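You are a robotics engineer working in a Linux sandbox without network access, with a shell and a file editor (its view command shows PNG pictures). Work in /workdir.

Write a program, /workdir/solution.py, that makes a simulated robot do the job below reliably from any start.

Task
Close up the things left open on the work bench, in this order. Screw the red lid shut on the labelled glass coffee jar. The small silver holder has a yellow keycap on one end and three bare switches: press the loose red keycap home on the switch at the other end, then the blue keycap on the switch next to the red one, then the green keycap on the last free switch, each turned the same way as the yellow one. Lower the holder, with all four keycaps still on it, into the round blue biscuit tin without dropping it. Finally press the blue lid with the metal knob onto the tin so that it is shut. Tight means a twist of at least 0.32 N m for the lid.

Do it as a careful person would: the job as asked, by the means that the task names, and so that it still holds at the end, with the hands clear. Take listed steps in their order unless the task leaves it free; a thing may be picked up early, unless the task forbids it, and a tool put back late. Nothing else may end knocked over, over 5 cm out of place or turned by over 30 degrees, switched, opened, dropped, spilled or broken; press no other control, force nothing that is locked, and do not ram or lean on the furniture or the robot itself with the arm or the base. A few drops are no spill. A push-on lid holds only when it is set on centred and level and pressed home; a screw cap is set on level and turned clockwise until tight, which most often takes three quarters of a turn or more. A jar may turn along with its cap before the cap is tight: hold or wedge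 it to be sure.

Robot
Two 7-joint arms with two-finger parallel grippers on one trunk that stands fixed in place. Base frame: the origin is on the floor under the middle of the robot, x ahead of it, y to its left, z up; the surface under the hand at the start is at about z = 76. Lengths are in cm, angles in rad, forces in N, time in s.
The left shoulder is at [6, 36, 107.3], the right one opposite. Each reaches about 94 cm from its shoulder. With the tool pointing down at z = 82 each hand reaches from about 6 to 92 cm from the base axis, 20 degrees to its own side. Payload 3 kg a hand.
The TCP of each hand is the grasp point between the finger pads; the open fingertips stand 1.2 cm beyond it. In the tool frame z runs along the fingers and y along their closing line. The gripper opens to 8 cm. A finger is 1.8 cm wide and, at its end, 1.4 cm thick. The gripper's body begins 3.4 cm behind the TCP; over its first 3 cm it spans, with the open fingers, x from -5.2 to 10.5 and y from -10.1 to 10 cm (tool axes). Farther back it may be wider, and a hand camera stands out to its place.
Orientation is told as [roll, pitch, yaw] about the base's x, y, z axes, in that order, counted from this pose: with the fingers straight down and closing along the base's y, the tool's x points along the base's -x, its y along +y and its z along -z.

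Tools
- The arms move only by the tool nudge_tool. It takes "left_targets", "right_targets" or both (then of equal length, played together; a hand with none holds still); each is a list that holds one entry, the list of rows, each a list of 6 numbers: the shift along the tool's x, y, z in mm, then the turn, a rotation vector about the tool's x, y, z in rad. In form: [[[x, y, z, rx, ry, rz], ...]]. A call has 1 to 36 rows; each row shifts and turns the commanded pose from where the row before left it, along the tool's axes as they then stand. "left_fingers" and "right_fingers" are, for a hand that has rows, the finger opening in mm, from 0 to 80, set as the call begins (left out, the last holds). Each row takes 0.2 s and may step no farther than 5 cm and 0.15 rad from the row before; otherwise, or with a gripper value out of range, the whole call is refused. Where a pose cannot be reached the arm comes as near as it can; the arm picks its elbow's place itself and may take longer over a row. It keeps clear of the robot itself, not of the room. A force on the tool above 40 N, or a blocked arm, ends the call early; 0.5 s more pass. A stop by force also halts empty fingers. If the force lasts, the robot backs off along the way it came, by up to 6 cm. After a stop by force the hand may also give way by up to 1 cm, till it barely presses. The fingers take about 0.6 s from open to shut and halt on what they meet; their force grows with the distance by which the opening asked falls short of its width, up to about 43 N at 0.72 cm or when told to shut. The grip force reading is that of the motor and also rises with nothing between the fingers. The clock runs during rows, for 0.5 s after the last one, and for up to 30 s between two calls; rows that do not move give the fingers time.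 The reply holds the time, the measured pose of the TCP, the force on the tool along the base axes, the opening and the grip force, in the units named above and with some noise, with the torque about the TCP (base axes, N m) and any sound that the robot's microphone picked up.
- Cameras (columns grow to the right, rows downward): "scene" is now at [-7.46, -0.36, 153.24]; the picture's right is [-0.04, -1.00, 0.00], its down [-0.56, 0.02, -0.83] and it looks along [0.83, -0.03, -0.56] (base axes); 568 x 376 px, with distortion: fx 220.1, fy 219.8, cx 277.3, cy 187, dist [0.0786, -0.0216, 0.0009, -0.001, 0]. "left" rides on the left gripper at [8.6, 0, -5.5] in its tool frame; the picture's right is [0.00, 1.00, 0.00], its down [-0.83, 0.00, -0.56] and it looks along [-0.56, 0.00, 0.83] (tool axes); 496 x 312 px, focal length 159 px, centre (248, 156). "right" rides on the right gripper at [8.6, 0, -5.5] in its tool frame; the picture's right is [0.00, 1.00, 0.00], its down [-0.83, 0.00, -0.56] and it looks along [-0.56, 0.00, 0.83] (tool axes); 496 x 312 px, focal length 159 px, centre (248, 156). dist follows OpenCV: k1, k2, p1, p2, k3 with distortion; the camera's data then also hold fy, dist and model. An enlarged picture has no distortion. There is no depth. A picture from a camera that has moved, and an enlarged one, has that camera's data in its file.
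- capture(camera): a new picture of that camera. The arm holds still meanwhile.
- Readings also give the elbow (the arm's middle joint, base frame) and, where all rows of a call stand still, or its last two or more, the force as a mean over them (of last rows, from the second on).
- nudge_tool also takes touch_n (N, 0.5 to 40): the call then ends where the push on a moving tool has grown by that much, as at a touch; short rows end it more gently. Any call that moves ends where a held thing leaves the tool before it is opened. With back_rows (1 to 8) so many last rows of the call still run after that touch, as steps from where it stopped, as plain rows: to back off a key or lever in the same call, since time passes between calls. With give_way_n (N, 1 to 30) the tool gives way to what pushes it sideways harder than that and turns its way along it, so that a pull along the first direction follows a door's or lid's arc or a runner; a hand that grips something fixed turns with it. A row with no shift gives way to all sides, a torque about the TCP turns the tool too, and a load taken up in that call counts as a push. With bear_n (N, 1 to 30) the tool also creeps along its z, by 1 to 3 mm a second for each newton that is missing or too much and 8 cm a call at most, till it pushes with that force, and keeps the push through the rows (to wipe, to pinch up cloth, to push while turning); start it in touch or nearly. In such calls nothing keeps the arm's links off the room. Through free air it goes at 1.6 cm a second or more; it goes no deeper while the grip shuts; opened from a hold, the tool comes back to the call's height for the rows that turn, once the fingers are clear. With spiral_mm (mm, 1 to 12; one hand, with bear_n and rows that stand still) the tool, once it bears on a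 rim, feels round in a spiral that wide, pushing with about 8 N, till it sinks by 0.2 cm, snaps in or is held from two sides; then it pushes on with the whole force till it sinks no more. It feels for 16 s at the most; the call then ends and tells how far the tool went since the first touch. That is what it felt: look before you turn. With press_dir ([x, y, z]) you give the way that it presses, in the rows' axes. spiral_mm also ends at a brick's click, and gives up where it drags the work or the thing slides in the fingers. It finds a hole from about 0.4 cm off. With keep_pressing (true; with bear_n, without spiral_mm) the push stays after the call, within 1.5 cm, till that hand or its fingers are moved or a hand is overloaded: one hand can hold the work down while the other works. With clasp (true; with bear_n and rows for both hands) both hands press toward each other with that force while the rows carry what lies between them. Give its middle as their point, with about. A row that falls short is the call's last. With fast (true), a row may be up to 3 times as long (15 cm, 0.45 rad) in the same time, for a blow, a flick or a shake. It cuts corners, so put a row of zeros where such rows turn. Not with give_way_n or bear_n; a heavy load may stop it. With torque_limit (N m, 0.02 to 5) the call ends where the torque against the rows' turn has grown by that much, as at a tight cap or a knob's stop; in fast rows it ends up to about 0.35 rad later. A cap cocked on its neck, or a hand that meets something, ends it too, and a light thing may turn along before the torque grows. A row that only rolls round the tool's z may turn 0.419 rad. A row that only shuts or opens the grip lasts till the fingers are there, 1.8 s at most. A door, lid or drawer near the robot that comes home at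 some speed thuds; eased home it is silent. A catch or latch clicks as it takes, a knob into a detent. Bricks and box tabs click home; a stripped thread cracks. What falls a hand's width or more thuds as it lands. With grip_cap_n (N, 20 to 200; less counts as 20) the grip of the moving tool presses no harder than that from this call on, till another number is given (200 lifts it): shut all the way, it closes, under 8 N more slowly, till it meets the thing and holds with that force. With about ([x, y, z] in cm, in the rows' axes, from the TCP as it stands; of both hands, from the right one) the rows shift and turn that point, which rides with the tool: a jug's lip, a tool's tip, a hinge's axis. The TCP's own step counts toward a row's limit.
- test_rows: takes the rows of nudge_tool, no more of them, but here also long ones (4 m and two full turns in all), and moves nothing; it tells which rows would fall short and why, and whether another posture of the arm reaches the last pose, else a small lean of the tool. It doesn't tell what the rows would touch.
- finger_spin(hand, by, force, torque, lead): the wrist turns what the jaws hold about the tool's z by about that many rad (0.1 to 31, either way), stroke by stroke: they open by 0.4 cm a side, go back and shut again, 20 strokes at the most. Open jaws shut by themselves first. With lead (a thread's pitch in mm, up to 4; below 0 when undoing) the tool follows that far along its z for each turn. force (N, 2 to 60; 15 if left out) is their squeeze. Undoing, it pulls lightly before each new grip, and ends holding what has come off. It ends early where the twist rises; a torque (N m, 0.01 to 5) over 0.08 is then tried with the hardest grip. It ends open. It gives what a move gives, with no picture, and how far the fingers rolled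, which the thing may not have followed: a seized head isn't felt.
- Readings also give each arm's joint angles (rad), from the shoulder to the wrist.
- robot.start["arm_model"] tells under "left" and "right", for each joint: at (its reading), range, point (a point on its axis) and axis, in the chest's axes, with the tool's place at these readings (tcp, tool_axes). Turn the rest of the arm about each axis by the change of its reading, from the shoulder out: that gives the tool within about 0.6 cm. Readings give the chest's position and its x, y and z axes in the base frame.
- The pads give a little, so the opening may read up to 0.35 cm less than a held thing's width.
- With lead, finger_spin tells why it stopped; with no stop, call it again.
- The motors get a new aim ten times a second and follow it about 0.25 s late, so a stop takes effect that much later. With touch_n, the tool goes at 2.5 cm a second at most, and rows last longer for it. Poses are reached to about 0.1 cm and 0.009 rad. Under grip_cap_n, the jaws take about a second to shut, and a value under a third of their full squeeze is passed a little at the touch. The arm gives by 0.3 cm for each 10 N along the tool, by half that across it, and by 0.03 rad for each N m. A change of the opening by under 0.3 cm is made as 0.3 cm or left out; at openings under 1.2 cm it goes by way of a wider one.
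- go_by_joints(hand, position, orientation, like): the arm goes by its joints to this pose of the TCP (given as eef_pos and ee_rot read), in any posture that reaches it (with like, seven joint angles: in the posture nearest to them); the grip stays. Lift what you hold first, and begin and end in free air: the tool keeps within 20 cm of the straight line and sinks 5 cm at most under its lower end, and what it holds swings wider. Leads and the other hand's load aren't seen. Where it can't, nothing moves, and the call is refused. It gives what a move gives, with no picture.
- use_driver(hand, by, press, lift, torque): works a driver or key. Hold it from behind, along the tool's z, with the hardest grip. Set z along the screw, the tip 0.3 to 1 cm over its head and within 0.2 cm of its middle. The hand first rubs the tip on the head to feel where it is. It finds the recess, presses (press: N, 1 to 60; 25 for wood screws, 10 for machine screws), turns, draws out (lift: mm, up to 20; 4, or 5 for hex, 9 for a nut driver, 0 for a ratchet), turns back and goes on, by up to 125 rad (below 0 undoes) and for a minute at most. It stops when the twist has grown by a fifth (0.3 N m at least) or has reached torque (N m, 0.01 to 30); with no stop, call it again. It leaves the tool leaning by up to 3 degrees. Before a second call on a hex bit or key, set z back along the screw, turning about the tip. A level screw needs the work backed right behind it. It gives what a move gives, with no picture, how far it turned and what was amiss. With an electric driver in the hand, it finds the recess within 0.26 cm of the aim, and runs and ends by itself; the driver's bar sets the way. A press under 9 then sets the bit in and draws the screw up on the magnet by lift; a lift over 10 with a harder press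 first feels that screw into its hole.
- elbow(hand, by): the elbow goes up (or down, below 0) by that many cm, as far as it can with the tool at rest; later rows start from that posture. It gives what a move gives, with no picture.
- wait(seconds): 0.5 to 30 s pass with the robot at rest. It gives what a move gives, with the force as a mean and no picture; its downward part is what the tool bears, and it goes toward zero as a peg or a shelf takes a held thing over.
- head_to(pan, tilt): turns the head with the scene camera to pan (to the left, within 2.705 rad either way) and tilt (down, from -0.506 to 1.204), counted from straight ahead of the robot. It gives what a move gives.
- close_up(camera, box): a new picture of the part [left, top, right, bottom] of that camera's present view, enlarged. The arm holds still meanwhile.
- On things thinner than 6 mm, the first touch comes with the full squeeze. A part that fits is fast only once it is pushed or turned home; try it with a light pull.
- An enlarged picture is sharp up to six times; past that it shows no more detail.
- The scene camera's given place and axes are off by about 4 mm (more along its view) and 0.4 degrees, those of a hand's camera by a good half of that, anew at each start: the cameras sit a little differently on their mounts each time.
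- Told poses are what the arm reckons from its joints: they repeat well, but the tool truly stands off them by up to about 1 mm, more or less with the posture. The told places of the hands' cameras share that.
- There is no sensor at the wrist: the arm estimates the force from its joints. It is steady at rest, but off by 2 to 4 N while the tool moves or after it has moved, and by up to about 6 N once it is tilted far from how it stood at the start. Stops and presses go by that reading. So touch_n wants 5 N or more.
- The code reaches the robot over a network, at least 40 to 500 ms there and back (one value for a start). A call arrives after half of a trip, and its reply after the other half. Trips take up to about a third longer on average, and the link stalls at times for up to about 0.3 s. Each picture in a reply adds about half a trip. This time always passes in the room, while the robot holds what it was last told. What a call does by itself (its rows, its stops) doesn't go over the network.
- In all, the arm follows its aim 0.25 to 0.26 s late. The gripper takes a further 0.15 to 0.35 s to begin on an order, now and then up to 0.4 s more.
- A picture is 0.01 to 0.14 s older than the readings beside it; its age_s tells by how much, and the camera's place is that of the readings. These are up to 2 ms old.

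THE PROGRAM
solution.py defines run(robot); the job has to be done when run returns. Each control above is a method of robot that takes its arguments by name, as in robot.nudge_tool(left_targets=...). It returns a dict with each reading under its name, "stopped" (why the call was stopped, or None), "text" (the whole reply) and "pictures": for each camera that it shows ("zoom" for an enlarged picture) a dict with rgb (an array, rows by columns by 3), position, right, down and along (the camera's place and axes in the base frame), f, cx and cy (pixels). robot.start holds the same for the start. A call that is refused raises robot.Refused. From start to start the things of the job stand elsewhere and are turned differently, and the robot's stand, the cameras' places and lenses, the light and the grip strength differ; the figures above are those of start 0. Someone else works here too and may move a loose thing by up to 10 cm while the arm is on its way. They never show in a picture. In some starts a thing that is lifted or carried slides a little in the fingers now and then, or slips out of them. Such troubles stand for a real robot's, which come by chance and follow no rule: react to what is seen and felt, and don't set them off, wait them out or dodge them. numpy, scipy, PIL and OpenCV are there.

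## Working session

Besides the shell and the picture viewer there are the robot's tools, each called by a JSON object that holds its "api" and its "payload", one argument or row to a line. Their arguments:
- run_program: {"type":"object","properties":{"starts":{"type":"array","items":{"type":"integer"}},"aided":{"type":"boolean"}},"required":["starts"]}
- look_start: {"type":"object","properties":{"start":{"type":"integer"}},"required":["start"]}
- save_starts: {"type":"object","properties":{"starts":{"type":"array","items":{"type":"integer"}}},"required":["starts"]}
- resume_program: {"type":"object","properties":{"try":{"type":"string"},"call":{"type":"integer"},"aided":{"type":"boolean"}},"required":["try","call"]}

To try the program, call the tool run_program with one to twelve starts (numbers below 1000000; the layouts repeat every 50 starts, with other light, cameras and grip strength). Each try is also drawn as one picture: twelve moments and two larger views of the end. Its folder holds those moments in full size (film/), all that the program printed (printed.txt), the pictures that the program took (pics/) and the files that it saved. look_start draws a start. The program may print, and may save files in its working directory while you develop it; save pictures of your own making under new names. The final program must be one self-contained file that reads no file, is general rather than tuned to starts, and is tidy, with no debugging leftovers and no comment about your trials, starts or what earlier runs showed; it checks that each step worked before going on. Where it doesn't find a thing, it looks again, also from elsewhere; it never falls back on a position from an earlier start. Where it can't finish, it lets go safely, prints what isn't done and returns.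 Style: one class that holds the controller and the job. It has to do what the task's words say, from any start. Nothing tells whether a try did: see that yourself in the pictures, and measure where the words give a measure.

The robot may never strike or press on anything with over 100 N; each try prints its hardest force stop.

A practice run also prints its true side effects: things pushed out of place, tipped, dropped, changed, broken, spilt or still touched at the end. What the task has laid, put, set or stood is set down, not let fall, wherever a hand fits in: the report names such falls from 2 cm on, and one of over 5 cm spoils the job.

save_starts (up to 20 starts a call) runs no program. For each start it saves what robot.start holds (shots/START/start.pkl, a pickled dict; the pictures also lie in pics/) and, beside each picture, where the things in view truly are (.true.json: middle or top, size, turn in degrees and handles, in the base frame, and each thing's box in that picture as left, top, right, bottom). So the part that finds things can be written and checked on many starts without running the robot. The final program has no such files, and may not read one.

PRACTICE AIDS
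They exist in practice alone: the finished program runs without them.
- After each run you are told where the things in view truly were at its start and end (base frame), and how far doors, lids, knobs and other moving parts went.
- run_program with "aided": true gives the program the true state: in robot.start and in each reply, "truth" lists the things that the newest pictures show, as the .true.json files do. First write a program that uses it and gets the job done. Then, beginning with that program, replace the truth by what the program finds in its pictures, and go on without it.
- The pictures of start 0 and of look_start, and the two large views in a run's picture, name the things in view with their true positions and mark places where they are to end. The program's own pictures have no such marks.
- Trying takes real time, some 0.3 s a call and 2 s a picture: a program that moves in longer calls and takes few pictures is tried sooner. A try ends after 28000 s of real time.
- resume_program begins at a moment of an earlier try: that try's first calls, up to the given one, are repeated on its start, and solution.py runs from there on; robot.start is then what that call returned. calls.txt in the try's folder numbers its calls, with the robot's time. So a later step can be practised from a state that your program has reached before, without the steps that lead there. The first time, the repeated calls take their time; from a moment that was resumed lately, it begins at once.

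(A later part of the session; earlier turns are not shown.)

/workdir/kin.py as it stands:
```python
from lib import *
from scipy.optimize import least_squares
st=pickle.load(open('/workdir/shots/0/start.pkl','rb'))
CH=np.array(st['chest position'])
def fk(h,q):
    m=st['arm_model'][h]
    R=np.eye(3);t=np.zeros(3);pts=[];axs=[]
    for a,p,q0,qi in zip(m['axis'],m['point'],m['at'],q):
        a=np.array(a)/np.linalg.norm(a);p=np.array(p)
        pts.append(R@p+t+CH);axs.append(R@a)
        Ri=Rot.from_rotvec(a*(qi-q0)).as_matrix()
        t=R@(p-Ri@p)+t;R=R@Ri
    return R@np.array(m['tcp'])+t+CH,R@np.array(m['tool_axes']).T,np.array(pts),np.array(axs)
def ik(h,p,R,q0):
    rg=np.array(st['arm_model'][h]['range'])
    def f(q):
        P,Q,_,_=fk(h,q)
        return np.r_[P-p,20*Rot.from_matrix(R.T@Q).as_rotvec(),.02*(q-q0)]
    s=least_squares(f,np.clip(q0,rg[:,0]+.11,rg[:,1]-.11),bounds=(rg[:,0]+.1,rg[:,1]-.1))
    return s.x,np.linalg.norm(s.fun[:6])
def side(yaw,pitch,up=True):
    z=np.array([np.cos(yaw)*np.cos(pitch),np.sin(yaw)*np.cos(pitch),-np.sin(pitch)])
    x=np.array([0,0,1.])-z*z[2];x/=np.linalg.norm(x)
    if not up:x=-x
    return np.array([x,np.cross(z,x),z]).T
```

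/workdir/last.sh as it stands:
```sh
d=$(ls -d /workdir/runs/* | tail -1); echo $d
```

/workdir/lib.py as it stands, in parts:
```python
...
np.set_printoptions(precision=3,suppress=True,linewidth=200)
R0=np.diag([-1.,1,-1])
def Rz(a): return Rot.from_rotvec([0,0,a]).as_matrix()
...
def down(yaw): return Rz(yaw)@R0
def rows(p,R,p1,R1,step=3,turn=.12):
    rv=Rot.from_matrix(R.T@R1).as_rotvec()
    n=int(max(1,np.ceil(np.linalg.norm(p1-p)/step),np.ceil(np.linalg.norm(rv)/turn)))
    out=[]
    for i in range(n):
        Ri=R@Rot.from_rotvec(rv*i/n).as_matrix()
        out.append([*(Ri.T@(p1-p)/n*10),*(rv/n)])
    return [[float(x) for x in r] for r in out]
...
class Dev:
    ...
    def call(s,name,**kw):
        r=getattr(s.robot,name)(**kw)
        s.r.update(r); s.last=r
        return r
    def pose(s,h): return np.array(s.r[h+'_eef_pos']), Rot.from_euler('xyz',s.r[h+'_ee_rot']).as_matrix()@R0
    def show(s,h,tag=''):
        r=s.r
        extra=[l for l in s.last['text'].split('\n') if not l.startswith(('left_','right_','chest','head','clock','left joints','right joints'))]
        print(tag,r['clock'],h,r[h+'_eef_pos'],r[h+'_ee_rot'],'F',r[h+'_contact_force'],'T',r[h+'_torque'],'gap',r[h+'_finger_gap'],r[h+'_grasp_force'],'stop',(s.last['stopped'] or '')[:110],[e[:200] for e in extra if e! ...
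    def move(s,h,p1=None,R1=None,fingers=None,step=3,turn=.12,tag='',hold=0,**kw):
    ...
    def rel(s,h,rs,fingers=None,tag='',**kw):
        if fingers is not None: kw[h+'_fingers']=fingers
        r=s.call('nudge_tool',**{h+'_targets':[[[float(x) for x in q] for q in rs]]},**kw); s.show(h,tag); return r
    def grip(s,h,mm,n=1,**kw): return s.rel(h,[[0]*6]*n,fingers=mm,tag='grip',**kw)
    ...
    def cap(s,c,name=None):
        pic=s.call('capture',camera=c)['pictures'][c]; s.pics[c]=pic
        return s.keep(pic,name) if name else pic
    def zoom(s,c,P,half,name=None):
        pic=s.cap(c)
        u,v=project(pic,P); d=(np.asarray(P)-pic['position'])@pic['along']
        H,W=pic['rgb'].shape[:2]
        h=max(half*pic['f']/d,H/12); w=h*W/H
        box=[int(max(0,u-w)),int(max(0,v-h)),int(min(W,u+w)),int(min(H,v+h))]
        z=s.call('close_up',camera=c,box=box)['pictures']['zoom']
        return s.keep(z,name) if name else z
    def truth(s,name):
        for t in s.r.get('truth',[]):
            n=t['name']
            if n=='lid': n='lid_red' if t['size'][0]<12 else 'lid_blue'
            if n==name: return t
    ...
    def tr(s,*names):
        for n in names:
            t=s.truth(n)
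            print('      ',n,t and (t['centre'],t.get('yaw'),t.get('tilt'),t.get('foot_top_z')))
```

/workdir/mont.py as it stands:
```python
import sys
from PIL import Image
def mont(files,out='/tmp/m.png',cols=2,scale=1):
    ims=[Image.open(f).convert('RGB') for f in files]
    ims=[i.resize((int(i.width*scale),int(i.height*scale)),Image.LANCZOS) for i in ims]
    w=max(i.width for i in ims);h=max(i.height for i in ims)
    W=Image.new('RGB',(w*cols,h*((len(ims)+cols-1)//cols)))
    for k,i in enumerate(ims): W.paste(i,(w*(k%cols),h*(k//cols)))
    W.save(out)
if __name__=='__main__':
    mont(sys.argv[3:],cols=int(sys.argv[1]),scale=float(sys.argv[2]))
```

```bash
cd $(sh /workdir/last.sh); cut -c1-150 printed.txt | sed 's/T \[[^]]*\]//'; python3 /workdir/mont.py 4 .7 k?.png k?b.png
```

```text
 2.2 right [54.94, -34.98, 105.98] [0.0, 0.002, 0.002] F [-0.5, -0.4, -0.3]  gap 8.0 0.1 stop  []
 4.8 left [68.93, 20.04, 92.01] [0.003, 0.002, 0.0] F [0.0, -2.0, -0.7]  gap 3.04 0.0 stop  []
===== 0 0.0 15
 5.7 left [69.07, 20.03, 91.98] [-0.007, -0.002, 0.0] F [1.3, -1.2, -1.6]  gap 3.04 0.3 stop  []
       red keycap ([69.0, 20.0, 76.5], 0.0, 0, [76.0, 76.9])
 7.5 left [68.97, 20.0, 78.54] [0.004, 0.002, 0.0] F [0.8, -1.5, -0.9]  gap 3.04 0.0 stop  []
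 9.9 left [69.02, 20.04, 77.16] [0.004, 0.003, 0.002] F [0.1, -0.2, 1.0]  gap 3.04 0.1 stop stopped in row 9 (left hand): the for
grip 11.2 left [69.02, 20.03, 77.19] [0.004, 0.003, 0.0] F [0.8, -1.7, 0.7]  gap 1.68 4.4 stop  ['stops so far: 1, the hardest a
 12.2 left [69.01, 20.08, 78.17] [0.004, 0.003, 0.002] F [1.0, -1.7, -1.0]  gap 1.54 0.0 stop stopped in row 1 (left hand): the he
       red keycap ([69.0, 20.0, 76.5], 0.0, 0, [76.0, 76.9])
 23.3 left [69.01, 20.08, 78.18] [0.004, 0.003, 0.002] F [1.0, -1.6, -1.2]  gap 1.54 0.0 stop  ['stops so far: 1, the hardest at 4
       red keycap ([69.0, 20.0, 76.5], 0.0, 0, [76.0, 76.9])
 24.6 left [69.02, 20.08, 77.34] [0.004, 0.003, 0.0] F [1.1, 0.1, -0.7]  gap 1.61 2.9 stop  ['stops so far: 1, the hardest at 40 
grip 26.0 left [69.01, 20.07, 77.27] [0.004, 0.003, 0.0] F [0.6, -1.1, -2.3]  gap 3.04 0.1 stop  ['stops so far: 1, the hardest at 
===== 0 0.0 12
 27.7 left [68.95, 20.01, 92.01] [0.004, 0.003, 0.002] F [1.4, -2.9, -1.0]  gap 3.04 0.0 stop  ['stops so far: 1, the hardest at 
       red keycap ([69.0, 20.0, 76.5], 0.0, 0, [76.0, 76.9])
 29.5 left [69.11, 19.9, 78.51] [-0.005, 0.0, 0.002] F [1.4, -1.7, 0.1]  gap 3.04 0.1 stop  ['stops so far: 1, the hardest at 40 
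 32.0 left [69.01, 19.96, 77.16] [-0.005, 0.0, 0.002] F [1.3, -1.6, -0.4]  gap 3.04 0.1 stop stopped in row 9 (left hand): the fo
grip 33.7 left [69.02, 19.97, 77.16] [-0.005, 0.0, 0.002] F [1.2, -1.4, -0.9]  gap 1.63 14.3 stop  ['stops so far: 1, the hardest
 34.5 left [68.98, 19.99, 78.07] [-0.005, 0.0, 0.002] F [0.7, -1.9, -2.4]  gap 1.63 14.9 stop  ['stops so far: 1, the hardest at 4
       red keycap ([69.0, 19.9, 77.5], 0.0, 2, [77.0, 78.0])
 45.6 left [68.99, 19.98, 78.08] [-0.005, 0.0, 0.002] F [0.6, -2.0, -2.3]  gap 1.63 14.8 stop  ['stops so far: 1, the hardest at 4
       red keycap ([69.0, 19.9, 77.5], 0.0, 2, [77.0, 78.0])
 46.9 left [69.0, 19.97, 77.28] [-0.005, 0.0, 0.002] F [0.2, -1.8, 0.3]  gap 1.63 14.5 stop  ['stops so far: 1, the hardest at 40
grip 48.0 left [68.99, 19.97, 77.26] [-0.005, 0.0, 0.002] F [0.2, -1.7, 0.1]  gap 3.04 0.1 stop  ['stops so far: 1, the hardest a
===== 0 0.2 14
 49.6 left [68.95, 19.98, 91.96] [0.002, -0.003, 0.002] F [1.5, -1.4, -1.4]  gap 3.04 0.1 stop  ['stops so far: 1, the hardest at
       red keycap ([69.0, 19.9, 76.5], 0.0, 0, [76.0, 76.9])
 51.5 left [69.06, 19.86, 78.6] [0.004, 0.0, -0.005] F [0.1, -2.5, 0.6]  gap 3.04 0.1 stop  ['stops so far: 1, the hardest at 40 N'
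 54.1 left [68.98, 19.88, 77.16] [0.004, 0.0, -0.005] F [0.7, -1.9, 0.6]  gap 3.01 0.1 stop stopped in row 10 (left hand): the forc
 54.9 left [68.96, 19.87, 77.37] [0.004, 0.0, -0.005] F [1.9, -1.8, -0.6]  gap 3.04 0.1 stop  ['stops so far: 1, the hardest at 40
grip 56.2 left [68.94, 19.88, 77.42] [-0.002, -0.002, 0.0] F [0.9, -3.1, 0.5]  gap 1.56 4.5 stop  ['stops so far: 1, the hardest a
 57.2 left [68.89, 19.93, 78.32] [-0.002, 0.0, 0.0] F [-0.5, -1.4, -1.1]  gap 1.43 0.0 stop stopped in row 1 (left hand): the held t
       red keycap ([69.0, 19.9, 76.5], 0.0, 0, [76.0, 76.9])
 68.3 left [68.9, 19.93, 78.34] [-0.002, 0.0, 0.0] F [-0.5, -1.3, -1.1]  gap 1.43 0.0 stop  ['stops so far: 1, the hardest at 40 N
       red keycap ([69.0, 19.9, 76.5], 0.0, 0, [76.0, 76.9])
 69.6 left [68.97, 19.9, 78.06] [0.0, -0.003, 0.002] F [-1.5, -1.0, 9.7]  gap 1.45 0.4 stop  ['stops so far: 1, the hardest at 40 
grip 71.5 left [68.97, 19.9, 78.1] [-0.002, 0.0, 0.0] F [1.7, -1.1, -0.6]  gap 3.04 0.2 stop  ['stops so far: 1, the hardest at 40
===== -1.5707963267948966 0 15
 75.0 left [68.87, 20.05, 91.3] [-0.002, 0.0, -1.573] F [-0.5, -1.3, -1.3]  gap 3.04 0.1 stop  ['stops so far: 1, the hardest at 
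       red keycap ([69.0, 20.5, 76.5], 0.0, 0, [76.0, 76.9])
 76.8 left [69.1, 20.47, 78.49] [0.0, 0.0, -1.573] F [1.3, -2.3, -1.0]  gap 3.04 0.0 stop  ['stops so far: 1, the hardest at 40 N
 79.3 left [69.02, 20.53, 77.16] [0.0, 0.0, -1.573] F [0.3, -2.0, -0.2]  gap 3.04 0.4 stop stopped in row 9 (left hand): the forc
grip 80.4 left [69.01, 20.53, 77.16] [0.0, 0.0, -1.573] F [0.5, -2.0, -0.6]  gap 1.68 5.1 stop  ['stops so far: 1, the hardest at
 81.2 left [68.98, 20.53, 78.12] [0.0, 0.0, -1.565] F [1.2, -2.2, -0.8]  gap 1.68 4.9 stop  ['stops so far: 1, the hardest at 40 N
       red keycap ([69.1, 20.5, 77.6], 0.0, 3, [77.0, 78.1])
 92.3 left [69.03, 20.48, 78.17] [0.002, 0.0, -1.564] F [0.4, -2.5, -0.1]  gap 1.68 4.2 stop  ['stops so far: 1, the hardest at 40
       red keycap ([69.1, 20.5, 77.6], 0.0, 3, [77.0, 78.1])
 93.6 left [69.03, 20.48, 77.28] [0.002, 0.0, -1.564] F [0.8, -1.3, -0.6]  gap 1.68 4.1 stop  ['stops so far: 1, the hardest at 40
grip 94.8 left [69.02, 20.49, 77.17] [0.002, 0.0, -1.564] F [1.5, -2.1, -0.6]  gap 2.99 0.2 stop  ['stops so far: 1, the hardest a
===== -1.5707963267948966 0.2 14
 96.5 left [68.93, 20.01, 92.13] [0.005, 0.0, -1.573] F [1.3, -1.1, -0.9]  gap 2.99 0.0 stop  ['stops so far: 1, the hardest at 40
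       red keycap ([69.1, 20.5, 76.5], 0.0, 0, [76.0, 76.9])
 98.5 left [69.02, 20.51, 78.39] [-0.003, -0.002, -1.572] F [1.4, -1.9, -1.2]  gap 2.99 0.1 stop  ['stops so far: 1, the hardest at
 101.0 left [69.2, 20.54, 77.15] [-0.003, -0.002, -1.571] F [1.2, -1.6, 0.5]  gap 2.99 0.0 stop stopped in row 9 (left hand): the f
 101.9 left [69.18, 20.53, 77.35] [-0.001, -0.002, -1.572] F [0.3, -2.6, -0.7]  gap 2.99 0.1 stop  ['stops so far: 1, the hardest 
grip 103.1 left [69.2, 20.52, 77.43] [-0.001, -0.002, -1.571] F [0.9, -2.0, 1.7]  gap 1.56 5.6 stop  ['stops so far: 1, the hardes
 104.1 left [69.13, 20.52, 78.32] [-0.003, -0.002, -1.571] F [0.5, -1.5, -1.3]  gap 1.38 0.0 stop stopped in row 1 (left hand): t
       red keycap ([69.2, 20.5, 76.5], 0.0, 0, [76.0, 76.9])
 115.2 left [69.15, 20.52, 78.34] [-0.003, -0.002, -1.572] F [0.5, -1.7, -1.3]  gap 1.38 0.1 stop  ['stops so far: 1, the hardest
       red keycap ([69.2, 20.5, 76.5], 0.0, 0, [76.0, 76.9])
 116.6 left [69.35, 20.51, 78.05] [0.004, -0.001, -1.571] F [-0.4, -1.6, 9.1]  gap 1.38 0.2 stop  ['stops so far: 1, the hardest a
grip 118.3 left [69.31, 20.49, 77.98] [0.005, 0.0, -1.571] F [1.0, -2.0, -0.6]  gap 2.99 0.0 stop  ['stops so far: 1, the hardest 
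===== -1.5707963267948966 0 10
 120.0 left [68.93, 20.09, 91.4] [-0.005, -0.002, -1.57] F [1.2, -1.2, -1.0]  gap 2.99 0.1 stop  ['stops so far: 1, the hardest at 4
       red keycap ([70.1, 20.5, 76.5], 1.0, 0, [76.0, 76.9])
 121.8 left [70.05, 20.46, 78.49] [-0.005, -0.002, -1.57] F [0.4, -2.5, -1.3]  gap 2.99 0.1 stop  ['stops so far: 1, the hardest a
 124.3 left [70.14, 20.49, 77.15] [-0.001, -0.002, -1.571] F [0.8, -1.0, 1.2]  gap 2.99 0.1 stop stopped in row 9 (left hand): th
grip 125.6 left [70.13, 20.5, 77.15] [-0.001, -0.002, -1.571] F [1.3, -1.0, -1.0]  gap 1.63 22.8 stop  ['stops so far: 1, the har
 126.4 left [70.1, 20.49, 78.15] [-0.003, -0.002, -1.571] F [0.9, -2.5, -0.5]  gap 1.63 22.3 stop  ['stops so far: 1, the hardest 
       red keycap ([70.3, 20.4, 77.7], 1.0, 15, [77.0, 78.4])
 137.5 left [70.12, 20.49, 78.16] [-0.001, -0.002, -1.571] F [0.7, -2.4, -0.9]  gap 1.63 23.0 stop  ['stops so far: 1, the hardest
       red keycap ([70.3, 20.4, 77.7], 0.0, 15, [77.0, 78.4])
 138.8 left [70.16, 20.49, 77.23] [-0.001, -0.002, -1.571] F [1.8, -2.5, -1.1]  gap 1.63 22.9 stop  ['stops so far: 1, the hardest
grip 139.9 left [70.16, 20.48, 77.23] [-0.001, -0.002, -1.571] F [1.9, -2.5, -1.1]  gap 3.04 0.1 stop  ['stops so far: 1, the harde
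```

View /tmp/m.png

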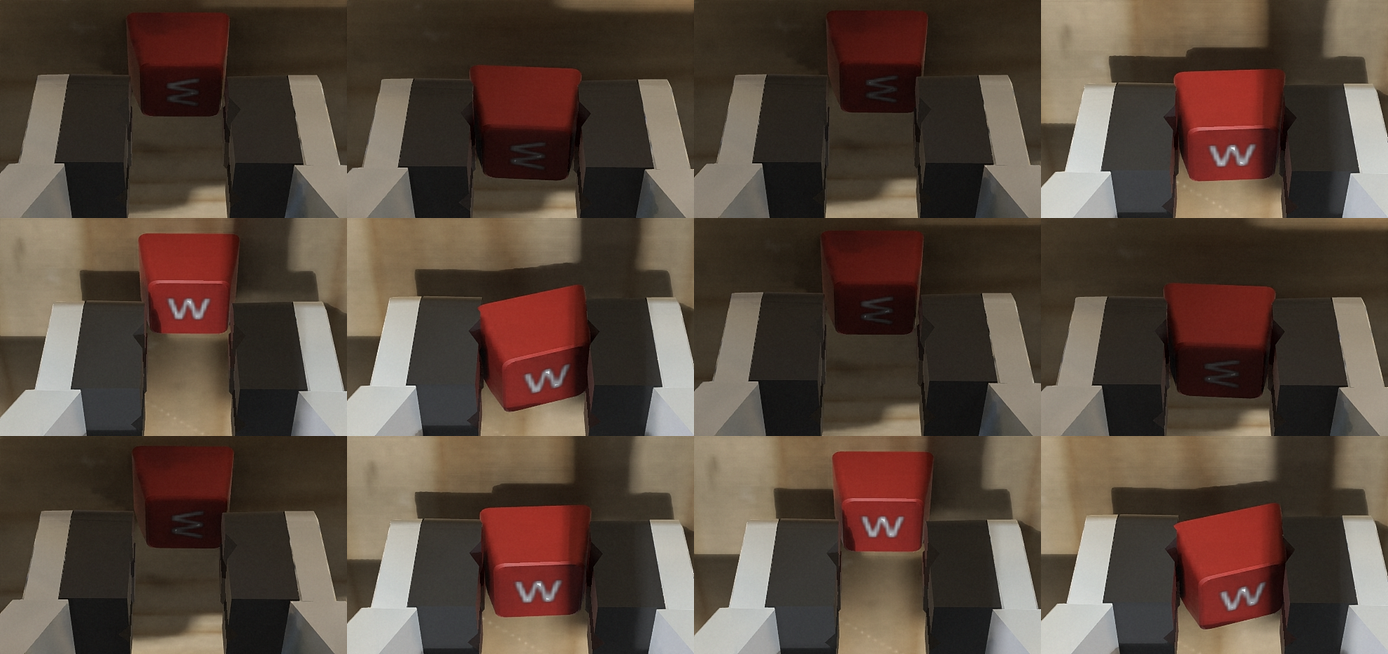

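```bash
cd /workdir; python3 - <<'E'
s=open('lib.py').read()
s=s.replace("R0=np.diag","""def print(*a):
    with open('log.txt' if os.path.exists('printed.txt') else '/dev/stdout','a') as f: f.write(' '.join(str(x) for x in a)+'\\n')
R0=np.diag""",1)
s=s.replace("""if not l.startswith(('left_',""","""if not l.startswith(('stops so far','left_',""")
s=s.replace("""[:110]""","""[:60]""")
s+='''    def fine(s,h,p1,R1,n=3):
        for i in range(n):
            p,R=s.pose(h)
            if np.linalg.norm(p-p1)<.025 and np.linalg.norm(Rot.from_matrix(R.T@R1).as_rotvec())<.004: break
            s.move(h,p1,R1,tag='fine',hold=1)
'''
open('lib.py','w').write(s)
E
cat > solution.py <<'E'
import sys; sys.path.insert(0,'/workdir')
from kin import *
def run(robot):
    d=Dev(robot)
    d.move('right',[55,-35,106],down(0))
    H=np.array([71.3,8]); a=np.radians(-10); u=np.array([np.cos(a),np.sin(a)])
    for name,c,k,off in [('red keycap',[69,20],-3.9,0),('blue keycap',[61,20],-1.3,0.2)]:
        print('=====',name)
        d.move('left',[*c,98],down(0),fingers=30)
        d.move('left',[*c,77.7],down(0))
        d.fine('left',np.array([*c,77.5]),down(0))
        d.rel('left',[[0]*6]*6,bear_n=5,keep_pressing=False)
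        d.grip('left',13)
        d.rel('left',[[0,0,-10,0,0,0]]*4)
        p,R=d.pose('left')
        d.zoom('left',p-[0,0,1],1.5,f'k{name[0]}0'); d.tr(name)
        t=H+u*(k+off)
        d.move('left',[*t,81],down(a))
        d.move('left',[*t,79.8],down(a))
        d.fine('left',np.array([*t,79.6]),down(a))
        d.zoom('left',[*t,78],1.5,f'k{name[0]}1'); d.tr(name,'keycap holder')
        for f in (4,8,12):
            d.rel('left',[[0]*6]*6,bear_n=f)
            d.zoom('left',[*t,78],1.5,f'k{name[0]}2_{f:02d}'); d.tr(name,'keycap holder')
        d.grip('left',26)
        d.rel('left',[[0,0,-10,0,0,0]]*2)
        d.zoom('left',[*t,78],1.5,f'k{name[0]}3'); d.tr(name,'keycap holder')
        d.grip('left',0)
        d.move('left',[*t,80.5],down(a))
        for f in (5,12,20,28):
            d.rel('left',[[0]*6]*6,bear_n=f); d.cap('left'); d.tr(name)
        d.rel('left',[[0,0,-10,0,0,0]]*3)
        d.zoom('left',[*t,78],1.5,f'k{name[0]}4'); d.tr(name,'keycap holder')
E
cat > lg.sh <<'E'
cd $(sh /workdir/last.sh); sed -e 's/T \[[^]]*\]//' -e 's/stop  \[\]//' log.txt | cut -c1-${1:-220}
E
```

```text
(no output)
```

{"api": "run_program", "payload": {
  "starts": [0],
  "aided": true
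}}

```text
start 0: the program ran to its end; ended at 75 s after 87 calls; force stops 0; side effects: none; picture: runs/011_start0/film.png
truly, at the start (base frame, cm): coffee jar middle [53.9, 33.1, 84.1], turned 173.0 degrees; keycap holder middle [71.3, 8.0, 77.0], turned -10.0 degrees; biscuit tin middle [70.0, -17.0, 80.2], turned -90.0 degrees; lid middle [49.0, 24.0, 77.3], turned -90.0 degrees; lid middle [50.5, -6.0, 77.7], turned -90.0 degrees; blue keycap middle [61.0, 20.0, 76.5], turned 0.0 degrees; spare direction pad middle [58.1, -47.1, 80.3], slid to -0.0 (shut 0.0, open 0.2); spare blue thumb stick middle [57.2, -49.0, 81.1], turned to 0.0 degrees (shut 0.0, open 22.0); green keycap middle [69.0, 0.0, 76.5], turned 0.0 degrees; spare back bumper middle [60.5, -48.0, 79.8], slid to -0.0 (shut 0.0, open 0.1); red keycap middle [69.0, 20.0, 76.5], turned 0.0 degrees; game controller middle [55.9, -52.0, 78.2], turned -90.0 degrees; spare orange thumb stick middle [57.2, -54.7, 81.1], turned to 0.0 degrees (shut 0.0, open 22.0); test button middle [75.0, 36.2, 78.1], slid to -0.0 (shut 0.0, open 0.2); cell tester middle [75.0, 34.0, 77.8], turned -90.0 degrees; yellow keycap middle [75.1, 7.3, 78.5], turned -10.0 degrees
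truly, at the end (base frame, cm): coffee jar middle [53.9, 33.1, 84.1], turned 173.0 degrees; keycap holder middle [71.5, 7.9, 77.0], turned -10.0 degrees; biscuit tin middle [70.0, -17.0, 80.2], turned -90.0 degrees; blue keycap middle [70.4, 7.9, 78.4], turned -10.0 degrees; red keycap middle [67.6, 8.6, 78.5], turned -10.0 degrees; green keycap middle [69.0, 0.0, 76.5], turned 0.0 degrees; lid middle [50.5, -6.0, 77.7], turned -90.0 degrees; cell tester middle [75.0, 34.0, 77.8], turned -90.0 degrees; lid middle [49.0, 24.0, 77.3], turned -90.0 degrees; spare direction pad middle [58.1, -47.1, 80.3], slid to -0.0 (shut 0.0, open 0.2); spare blue thumb stick middle [57.2, -49.0, 81.1], turned to 0.0 degrees (shut 0.0, open 22.0); black memory module middle [100.0, 6.7, 78.4], turned -90.0 degrees; white memory module middle [100.0, 3.9, 78.4], turned -90.0 degrees; ramekin middle [94.0, -10.5, 78.3], turned -90.0 degrees; spare mainboard middle [100.0, 11.0, 77.6], turned -90.0 degrees; antistatic mat middle [100.7, 11.5, 76.1], turned -90.0 degrees
truly, parts that move: spare direction pad slides from 0 (shut) to 2 (open) mm: -0 at the start, -0 to -0 on the way, -0 at the end; spare blue thumb stick turns from 0 (shut) to 22 (open) degrees: 0 at the start, 0 to 0 on the way, 0 at the end; spare back bumper slides from 0 (shut) to 1 (open) mm: -0 at the start, -0 to -0 on the way, -0 at the end; spare orange thumb stick turns from 0 (shut) to 22 (open) degrees: 0 at the start, 0 to 0 on the way, 0 at the end; test button slides from 0 (shut) to 2 (open) mm: -0 at the start, -0 to -0 on the way, -0 at the end; spare next bumper slides from 0 (shut) to 1 (open) mm: -0 at the start, -0 to -0 on the way, -0 at the end; kitchen scale tare button slides from 0 (shut) to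 2 (open) mm: -0 at the start, -0 to -0 on the way, -0 at the end; charger switch turns from 10 (shut) to -10 (open) degrees: 10 at the start, 10 to 10 on the way, 10 at the end
```

```bash
sh /workdir/lg.sh | grep -v holder; cd $(sh /workdir/last.sh); python3 /workdir/mont.py 4 .7 kr[01].png kr2_12.png kr[34].png kb[01].png kb2_12.png kb[34].png
```

```text
 1.6 right [55.03, -34.95, 106.01] [0.002, 0.0, 0.0] F [1.4, -1.2, 0.0]  gap 8.0 0.1 
===== red keycap
 3.9 left [69.01, 20.07, 97.99] [0.004, 0.005, 0.0] F [0.2, 2.1, 0.5]  gap 3.04 0.1 
 5.9 left [69.13, 19.87, 77.77] [-0.002, -0.005, -0.002] F [1.3, 0.1, 0.2]  gap 3.04 0.0 
fine 6.9 left [68.97, 20.04, 77.43] [0.003, 0.002, 0.0] F [1.6, 0.8, 0.4]  gap 3.04 0.1 
fine 7.8 left [68.97, 19.97, 77.59] [-0.005, 0.002, 0.0] F [1.1, 1.1, 0.6]  gap 3.04 0.0 
fine 8.8 left [69.04, 20.07, 77.43] [0.002, -0.003, 0.0] F [-0.9, 1.2, 0.0]  gap 3.04 0.0 
 10.7 left [69.03, 20.04, 77.23] [0.002, -0.003, 0.0] F [-2.3, 1.4, 5.1]  gap 3.04 0.6 
grip 11.9 left [69.11, 20.03, 77.27] [0.0, -0.007, 0.0] F [0.0, 1.4, 6.1]  gap 1.62 16.9 
 13.2 left [68.97, 20.05, 81.0] [0.001, -0.003, 0.0] F [0.2, 1.0, 0.3]  gap 1.62 16.2 
       red keycap ([68.9, 20.0, 80.2], 0.0, 0, [79.7, 80.7])
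 15.5 left [67.5, 8.72, 80.97] [0.004, 0.0, -0.173] F [-0.7, 0.4, -0.7]  gap 1.62 17.3 
 17.1 left [67.52, 8.61, 79.83] [-0.005, -0.002, -0.173] F [1.0, 0.0, 0.5]  gap 1.62 16.1 
fine 18.0 left [67.41, 8.62, 79.62] [0.004, 0.0, -0.173] F [1.1, -0.2, 0.5]  gap 1.62 16.5 
fine 19.0 left [67.55, 8.77, 79.62] [-0.005, -0.002, -0.182] F [0.5, 0.6, 0.4]  gap 1.62 16.4 
fine 19.9 left [67.4, 8.6, 79.58] [0.003, 0.0, -0.173] F [0.7, 0.6, 0.5]  gap 1.62 16.5 
       red keycap ([67.3, 8.6, 78.8], -10.0, 0, [78.3, 79.3])
 21.9 left [67.43, 8.58, 79.36] [0.003, -0.001, -0.173] F [1.5, 0.8, 3.6]  gap 1.62 17.1 
       red keycap ([67.3, 8.6, 78.6], -10.0, 0, [78.1, 79.0])
 23.8 left [67.47, 8.56, 79.35] [0.003, -0.003, -0.173] F [0.3, 1.6, 7.5]  gap 1.59 16.2 
       red keycap ([67.4, 8.5, 78.6], -10.0, 0, [78.1, 79.0])
 25.8 left [67.47, 8.58, 79.25] [0.003, -0.003, -0.173] F [-2.4, 2.8, 12.6]  gap 1.59 16.6 stop  ['heard: snap']
       red keycap ([67.3, 8.6, 78.5], -10.0, 0, [78.0, 78.9])
grip 27.4 left [67.46, 8.59, 79.25] [0.001, -0.003, -0.173] F [1.0, 0.4, -0.2]  gap 2.61 0.1 
 28.4 left [67.42, 8.61, 80.53] [0.002, 0.005, -0.173] F [2.2, 1.0, -0.3]  gap 2.61 0.0 
       red keycap ([67.3, 8.6, 78.5], -10.0, 0, [78.0, 78.9])
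grip 29.5 left [67.43, 8.62, 80.53] [0.002, 0.005, -0.173] F [2.3, 0.9, -0.1]  gap 0.0 32.5 
 30.4 left [67.43, 8.61, 80.55] [0.002, -0.003, -0.173] F [2.2, 0.7, 0.1]  gap 0.0 32.5 
 32.2 left [67.43, 8.6, 80.17] [0.002, -0.003, -0.173] F [0.0, 2.0, 4.9]  gap 0.0 32.9 
       red keycap ([67.3, 8.6, 78.5], -10.0, 0, [78.0, 78.9])
 34.0 left [67.47, 8.58, 80.16] [0.002, -0.005, -0.173] F [-2.3, 3.2, 12.1]  gap 0.0 32.7 
       red keycap ([67.4, 8.5, 78.5], -10.0, 0, [78.0, 78.9])
 35.9 left [67.49, 8.58, 80.14] [0.002, -0.007, -0.172] F [-2.1, 2.6, 16.6]  gap 0.0 32.5 
       red keycap ([67.4, 8.5, 78.4], -10.0, 0, [78.0, 78.9])
 37.8 left [67.52, 8.56, 80.13] [0.002, -0.009, -0.172] F [-7.6, 5.1, 28.6]  gap 0.0 33.3 
       red keycap ([67.5, 8.5, 78.4], -10.0, 0, [78.0, 78.9])
 39.0 left [67.4, 8.69, 81.68] [0.002, -0.004, -0.173] F [0.1, 1.5, -0.6]  gap 0.0 32.7 
       red keycap ([67.4, 8.5, 78.5], -10.0, 0, [78.0, 78.9])
===== blue keycap
 41.2 left [61.04, 20.0, 97.96] [-0.005, 0.0, 0.003] F [0.9, -0.4, -0.9]  gap 2.99 0.0 
 43.1 left [60.94, 19.98, 77.71] [0.007, 0.005, 0.001] F [0.3, 1.2, 0.6]  gap 2.99 0.1 
fine 44.1 left [61.02, 20.07, 77.53] [-0.002, -0.003, 0.001] F [0.6, 0.7, 0.1]  gap 2.99 0.1 
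fine 45.0 left [61.01, 20.07, 77.53] [-0.002, -0.003, 0.001] F [0.5, 0.6, 0.2]  gap 2.99 0.1 
fine 46.0 left [60.97, 19.93, 77.5] [-0.002, 0.004, -0.005] F [0.7, 1.0, -1.1]  gap 2.99 0.1 
 47.8 left [60.95, 19.91, 77.25] [0.002, 0.0, -0.003] F [-2.3, 2.0, 5.6]  gap 3.02 0.0 
grip 48.7 left [61.01, 19.89, 77.25] [0.002, 0.0, -0.005] F [-1.2, 1.6, 6.2]  gap 1.62 17.0 
 50.1 left [60.91, 19.95, 80.95] [0.002, 0.007, -0.004] F [-0.6, 1.3, 0.1]  gap 1.62 16.7 
       blue keycap ([61.0, 19.8, 80.3], 0.0, 5, [79.7, 80.8])
 51.9 left [70.3, 8.2, 81.08] [0.0, -0.002, -0.172] F [1.3, -0.2, -0.8]  gap 1.62 16.4 
 52.6 left [70.24, 8.17, 79.84] [-0.002, -0.003, -0.172] F [2.0, -0.4, -0.2]  gap 1.62 16.9 
fine 53.6 left [70.23, 8.18, 79.57] [-0.002, -0.004, -0.18] F [1.6, 0.5, 0.0]  gap 1.62 16.6 
fine 54.6 left [70.23, 8.2, 79.59] [0.003, 0.003, -0.175] F [1.4, 0.6, 0.0]  gap 1.62 17.0 
fine 55.5 left [70.24, 8.2, 79.59] [0.003, 0.003, -0.175] F [1.5, 0.5, -0.1]  gap 1.62 16.4 
       blue keycap ([70.2, 8.1, 78.9], -10.0, 6, [78.3, 79.5])
 57.5 left [70.21, 8.2, 79.26] [0.003, 0.003, -0.175] F [-0.1, 1.1, 3.8]  gap 1.62 16.3 
       blue keycap ([70.2, 8.1, 78.6], -10.0, 6, [78.0, 79.1])
 59.5 left [70.22, 8.17, 79.18] [0.002, 0.0, -0.175] F [0.1, 1.5, 7.4]  gap 1.62 17.0 
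       blue keycap ([70.2, 8.1, 78.5], -10.0, 6, [77.9, 79.1])
 61.4 left [70.35, 8.06, 79.07] [0.0, -0.002, -0.175] F [2.0, -0.4, 11.8]  gap 1.62 17.0 
       blue keycap ([70.3, 8.0, 78.4], -10.0, 5, [77.8, 78.9])
grip 63.2 left [70.38, 8.05, 78.98] [-0.002, -0.002, -0.175] F [2.0, 0.5, -0.6]  gap 2.61 0.1 
 64.2 left [70.15, 8.14, 80.42] [-0.002, -0.004, -0.175] F [1.5, 0.1, -0.6]  gap 2.61 0.1 
       blue keycap ([70.4, 8.0, 78.4], -10.0, 0, [77.9, 78.9])
grip 65.6 left [70.15, 8.14, 80.4] [-0.002, -0.002, -0.175] F [1.4, 0.3, -0.7]  gap 0.0 32.0 
 66.4 left [70.27, 8.29, 80.51] [-0.002, -0.002, -0.175] F [1.4, 0.1, -1.2]  gap 0.0 32.2 
 68.1 left [70.34, 8.2, 80.08] [0.005, 0.002, -0.174] F [0.8, 0.9, 4.9]  gap 0.0 32.4 
       blue keycap ([70.4, 7.9, 78.4], -10.0, 0, [77.9, 78.8])
 70.0 left [70.48, 8.16, 80.06] [0.005, -0.002, -0.175] F [0.0, 1.0, 12.6]  gap 0.0 32.2 
       blue keycap ([70.6, 7.9, 78.3], -10.0, 0, [77.9, 78.8])
 71.8 left [70.6, 8.06, 80.02] [0.002, -0.007, -0.174] F [-0.7, 1.7, 20.5]  gap 0.0 32.7 
       blue keycap ([70.7, 7.8, 78.3], -10.0, 1, [77.8, 78.8])
 73.7 left [70.7, 8.0, 80.02] [0.0, -0.014, -0.175] F [0.1, 1.1, 28.1]  gap 0.0 32.2 
       blue keycap ([70.8, 7.7, 78.3], -10.0, 1, [77.8, 78.8])
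 75.0 left [70.2, 8.24, 81.09] [0.005, 0.002, -0.176] F [0.9, -0.1, -1.2]  gap 0.0 31.8 
       blue keycap ([70.4, 7.9, 78.4], -10.0, 0, [77.9, 78.9])
```

View /tmp/m.png

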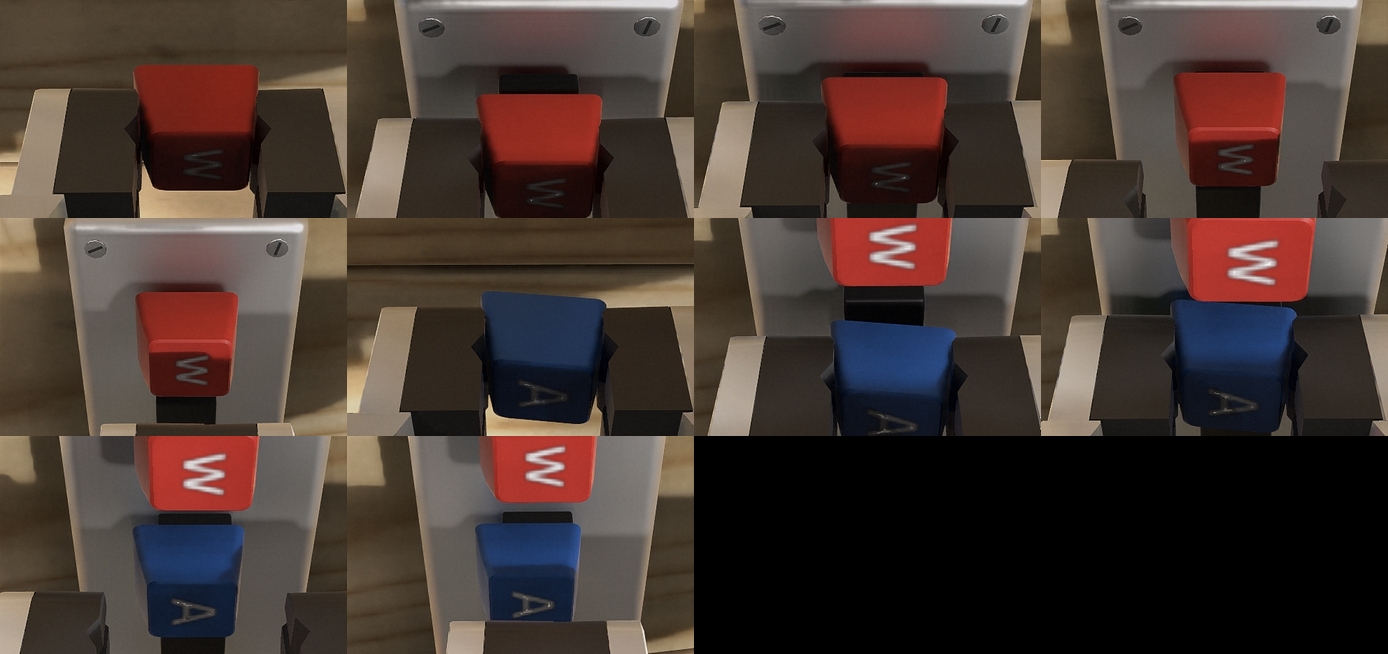

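```bash
cd /workdir; cat > solution.py <<'E'
import sys; sys.path.insert(0,'/workdir')
from kin import *
def run(robot):
    d=Dev(robot)
    d.show=lambda *a,**k:None
    d.move('right',[55,-35,106],down(0))
    cmd=[*d.pose('left')]
    def go(p,R,hold=0,**kw):
        rs=rows(cmd[0],cmd[1],np.array(p,float),R,**kw)+[[0.]*6]*hold
        d.rel('left',rs); cmd[:]=[np.array(p,float),R]
    def err(p,R,tag):
        P,Q=d.pose('left'); e=(P-p)*10; w=Rot.from_matrix(Q@R.T).as_rotvec()*1000
        print(tag,e.round(1),w.round(0)); return e/10,w/1000
    rng=np.random.default_rng(0)
    for k in range(8):
        p=np.array([68,12,86.])+rng.uniform(-4,4,3); R=down(rng.uniform(-1,1))
        go(p+[0,0,3],R); err(p+[0,0,3],R,'far')
        if k<4:
            go(p,R); err(p,R,'down')
            d.call('wait',seconds=1);err(p,R,' wait')
        else:
            go(p+[0,0,.4],R); go(p,R,step=.05); err(p,R,'slow')
        g=[.5,1][k%2]
        for i in range(4):
            P,Q=d.pose('left'); e=P-p
            go(cmd[0]-g*e,R); err(p,R,f'  corr{g}')
E
```

```text
(no output)
```

{"api": "run_program", "payload": {
  "starts": [1]
}}

```text
start 1: the program ran to its end; ended at 72 s after 57 calls; force stops 0; side effects: none; picture: runs/012_start1/film.png
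truly, at the start (base frame, cm): coffee jar middle [54.3, 52.3, 84.1], turned -140.0 degrees; keycap holder middle [68.3, 6.3, 77.0], turned -161.0 degrees; biscuit tin middle [70.0, -17.0, 80.2], turned -90.0 degrees; lid middle [49.0, 24.0, 77.3], turned -90.0 degrees; blue keycap middle [61.0, 20.0, 76.5], turned 0.0 degrees; lid middle [50.5, -6.0, 77.7], turned -90.0 degrees; red keycap middle [69.0, 20.0, 76.5], turned 0.0 degrees; cell tester middle [75.0, 34.0, 77.8], turned -90.0 degrees; yellow keycap middle [64.6, 5.0, 78.5], turned -161.0 degrees; green keycap middle [69.0, 0.0, 76.5], turned 0.0 degrees; charger switch middle [77.0, 46.6, 78.9], turned to 10.0 degrees (shut 10.0, open -10.0); spare direction pad middle [58.1, -47.1, 80.3], slid to -0.0 (shut 0.0, open 0.2); spare blue thumb stick middle [57.2, -49.0, 81.1], turned to 0.0 degrees (shut 0.0, open 22.0)
truly, at the end (base frame, cm): coffee jar middle [54.3, 52.3, 84.1], turned -140.0 degrees; keycap holder middle [68.3, 6.3, 77.0], turned -161.0 degrees; biscuit tin middle [70.0, -17.0, 80.2], turned -90.0 degrees; red keycap middle [69.0, 20.0, 76.5], turned 0.0 degrees; yellow keycap middle [64.6, 5.0, 78.5], turned -161.0 degrees; blue keycap middle [61.0, 20.0, 76.5], turned 0.0 degrees; green keycap middle [69.0, 0.0, 76.5], turned 0.0 degrees; cell tester middle [75.0, 34.0, 77.8], turned -90.0 degrees; lid middle [49.0, 24.0, 77.3], turned -90.0 degrees; spare direction pad middle [58.1, -47.1, 80.3], slid to -0.0 (shut 0.0, open 0.2); spare blue thumb stick middle [57.2, -49.0, 81.1], turned to 0.0 degrees (shut 0.0, open 22.0); lid middle [50.5, -6.0, 77.7], turned -90.0 degrees; spare back bumper middle [60.5, -48.0, 79.8], slid to -0.0 (shut 0.0, open 0.1); rechargeable cell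 middle [91.6, 31.0, 76.9], turned 7.0 degrees; rechargeable cell middle [91.2, 33.9, 76.9], turned 7.0 degrees; spare orange thumb stick middle [57.2, -54.7, 81.1], turned to 0.0 degrees (shut 0.0, open 22.0)
truly, parts that move: charger switch turns from 10 (shut) to -10 (open) degrees: 10 at the start, 10 to 10 on the way, 10 at the end; spare direction pad slides from 0 (shut) to 2 (open) mm: -0 at the start, -0 to -0 on the way, -0 at the end; spare blue thumb stick turns from 0 (shut) to 22 (open) degrees: 0 at the start, 0 to 0 on the way, 0 at the end; spare orange thumb stick turns from 0 (shut) to 22 (open) degrees: 0 at the start, 0 to 0 on the way, 0 at the end; kitchen scale tare button slides from 0 (shut) to 2 (open) mm: -0 at the start, -0 to -0 on the way, -0 at the end; spare back bumper slides from 0 (shut) to 1 (open) mm: -0 at the start, -0 to -0 on the way, -0 at the end
```

```bash
sh /workdir/lg.sh
```

```text
far [ 0.3  0.2 -0.3] [-3. -4. -0.]
down [0.4 0.2 1. ] [-3. -4.  2.]
 wait [0.1 0.6 0.5] [-2. -4.  2.]
  corr0.5 [ 0.1  0.6 -0.3] [-2. -4.  2.]
  corr0.5 [ 0.3 -0.3 -0.2] [-2. -4.  2.]
  corr0.5 [ 0.4 -0.3 -0.3] [-2. -4.  2.]
  corr0.5 [ 0.4 -0.3 -0.3] [-2. -4.  2.]
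far [-0.1  0.8  0.4] [-1. -5.  3.]
down [-0.3  0.4  1.1] [-2. -5. -0.]
 wait [-0.4  0.7  0.6] [-2. -5. -0.]
  corr1 [ 0.5 -0.1 -0.1] [-2. -5. -0.]
  corr1 [ 0.5  0.1 -0.6] [-2. -5. -0.]
  corr1 [-0.6  0.1  0.6] [-2. -5. -0.]
  corr1 [-0.5  0.1  0.4] [-2. -5. -0.]
far [ 0.1  1.  -0.4] [-2. -1. -0.]
down [ 0.3  0.5 -0.5] [-2. -1.  2.]
 wait [ 0.2  0.7 -0.3] [-1. -3.  2.]
  corr0.5 [ 0.2  0.7 -0.3] [-1. -3.  2.]
  corr0.5 [ 0.1 -0.3  0.5] [-2. -1.  2.]
  corr0.5 [ 0.2 -0.6 -0.4] [-1. -3.  2.]
  corr0.5 [ 0.2  0.6 -0.4] [-2. -4.  2.]
far [0.3 0.7 0. ] [-2.  1.  5.]
down [0.3 0.8 0.1] [-3. -0. -0.]
 wait [ 0.4  0.8 -0.1] [-3. -0. -0.]
  corr1 [-0.3 -0.3 -0.4] [-3. -0. -0.]
  corr1 [-0.2 -0.2 -0.3] [-3. -0.  1.]
  corr1 [0.5 0.9 0.8] [-3. -0.  1.]
  corr1 [-0.5 -0.4 -0.1] [-3. -0. -0.]
far [ 0.   0.9 -0.4] [-7. -4. -1.]
slow [0.3 0.9 0.3] [-4. -3. -4.]
  corr0.5 [0.3 0.9 0.4] [-4. -3. -4.]
  corr0.5 [ 0.1 -0.3 -0.6] [-4. -3. -4.]
  corr0.5 [ 0.2 -0.2 -0.4] [-4. -3. -4.]
  corr0.5 [ 0.2 -0.1  0.4] [-4. -3. -4.]
far [0.3 1.1 0.3] [-2. -1.  5.]
slow [0.3 0.8 0.8] [-0. -2.  3.]
  corr1 [ 0.5 -0.3 -0. ] [-1. -0.  3.]
  corr1 [-0.8 -0.4  0.1] [-0. -2.  3.]
  corr1 [0.1 0.7 0.1] [-2. -1.  4.]
  corr1 [ 0.6 -0.5 -0.2] [-0. -2.  3.]
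far [-0.1  0.2  0.6] [-1.  3.  3.]
slow [0.6 0.7 0.5] [0. 0. 1.]
  corr0.5 [0.6 0.7 0.7] [0. 0. 1.]
  corr0.5 [-0.3 -0.5  0.6] [0. 0. 1.]
  corr0.5 [-0.3 -0.5 -0.4] [0. 0. 1.]
  corr0.5 [ 0.6  0.8 -0.3] [0. 0. 1.]
far [ 0.1 -0.1  0.8] [ 2. -0. -1.]
slow [0.6 0.3 1.3] [ 2. -0.  2.]
  corr1 [-0.6  0.1  0.3] [ 2. -0.  2.]
  corr1 [ 0.7  0.1 -0.9] [ 2. -0.  2.]
  corr1 [-0.3  0.3  0.3] [ 2. -0.  2.]
  corr1 [0.5 0.1 0.6] [ 2. -0.  2.]
```

```bash
cd /workdir; cat >> lib.py <<'E'
class Dev2(Dev):
    def __init__(s,robot):
        super().__init__(robot); s.cmd={h:s.pose(h) for h in('left','right')}; s.quiet=False
    def show(s,h,tag=''):
        if not s.quiet: super().show(h,tag)
    def go(s,h,p1=None,R1=None,fingers=None,step=3,turn=.12,tag='',hold=0,**kw):
        p,R=s.cmd[h]
        p1=p if p1 is None else np.array(p1,float); R1=R if R1 is None else R1
        rs=rows(p,R,p1,R1,step,turn)+[[0.]*6]*hold
        if fingers is not None: kw[h+'_fingers']=fingers
        for i in range(0,len(rs),36):
            r=s.call('nudge_tool',**{h+'_targets':[rs[i:i+36]]},**kw)
            if r['stopped']: break
        s.cmd[h]=s.pose(h) if r['stopped'] else (p1,R1)
        s.show(h,tag)
        return r
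    def by(s,h,dp,**kw): return s.go(h,s.cmd[h][0]+dp,**kw)
    def settle(s,h,p1,tol=.04,n=3):
        for i in range(n):
            e=s.pose(h)[0]-p1
            if np.linalg.norm(e[:2])<tol: break
            s.by(h,-.6*e*[1,1,0],tag='settle')
    def sync(s,h): s.cmd[h]=s.pose(h)
    def heard(s): return [l for l in s.last['text'].split('\n') if l.startswith('heard')]
E
cat > solution.py <<'E'
import sys; sys.path.insert(0,'/workdir')
from kin import *
def run(robot):
    d=Dev2(robot); d.quiet=True
    d.go('right',[55,-35,106],down(0))
    d.go('left',[69,20,98],down(0),fingers=30)
    d.go('left',[69,20,82],down(0)); d.cap('left')
    for turn in (0,-np.pi/2):
      d.go('left',[69,20,82],down(turn))
      for depth in (.1,.3,.5):
        for op in (14,12):
          for rep in range(3):
            t=d.truth('red keycap'); c=np.array(t['centre']); R=down(turn+np.radians(t['yaw']))
            d.go('left',[*c[:2],77.7],R)
            d.go('left',[*c[:2],77.2-depth],R,step=.15,hold=2); z=d.pose('left')[0][2]; F=d.r['left_contact_force'][2]
            d.go('left',fingers=op,hold=2)
            d.go('left',[*c[:2],78.5],step=.5)
            t=d.truth('red keycap')
            print(round(turn,1),depth,op,'z',z,'F',F,'gap',d.r['left_finger_gap'],d.r['left_grasp_force'],'below',round(d.pose('left')[0][2]-t['centre'][2],2),'tilt',t['tilt'],t['centre'],t['yaw'])
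            if d.r['left_grasp_force']>2: d.go('left',[69,20,77.3],down(turn),step=.5)
            d.go('left',fingers=30,hold=1); d.by('left',[0,0,1])
E
```

```text
(no output)
```

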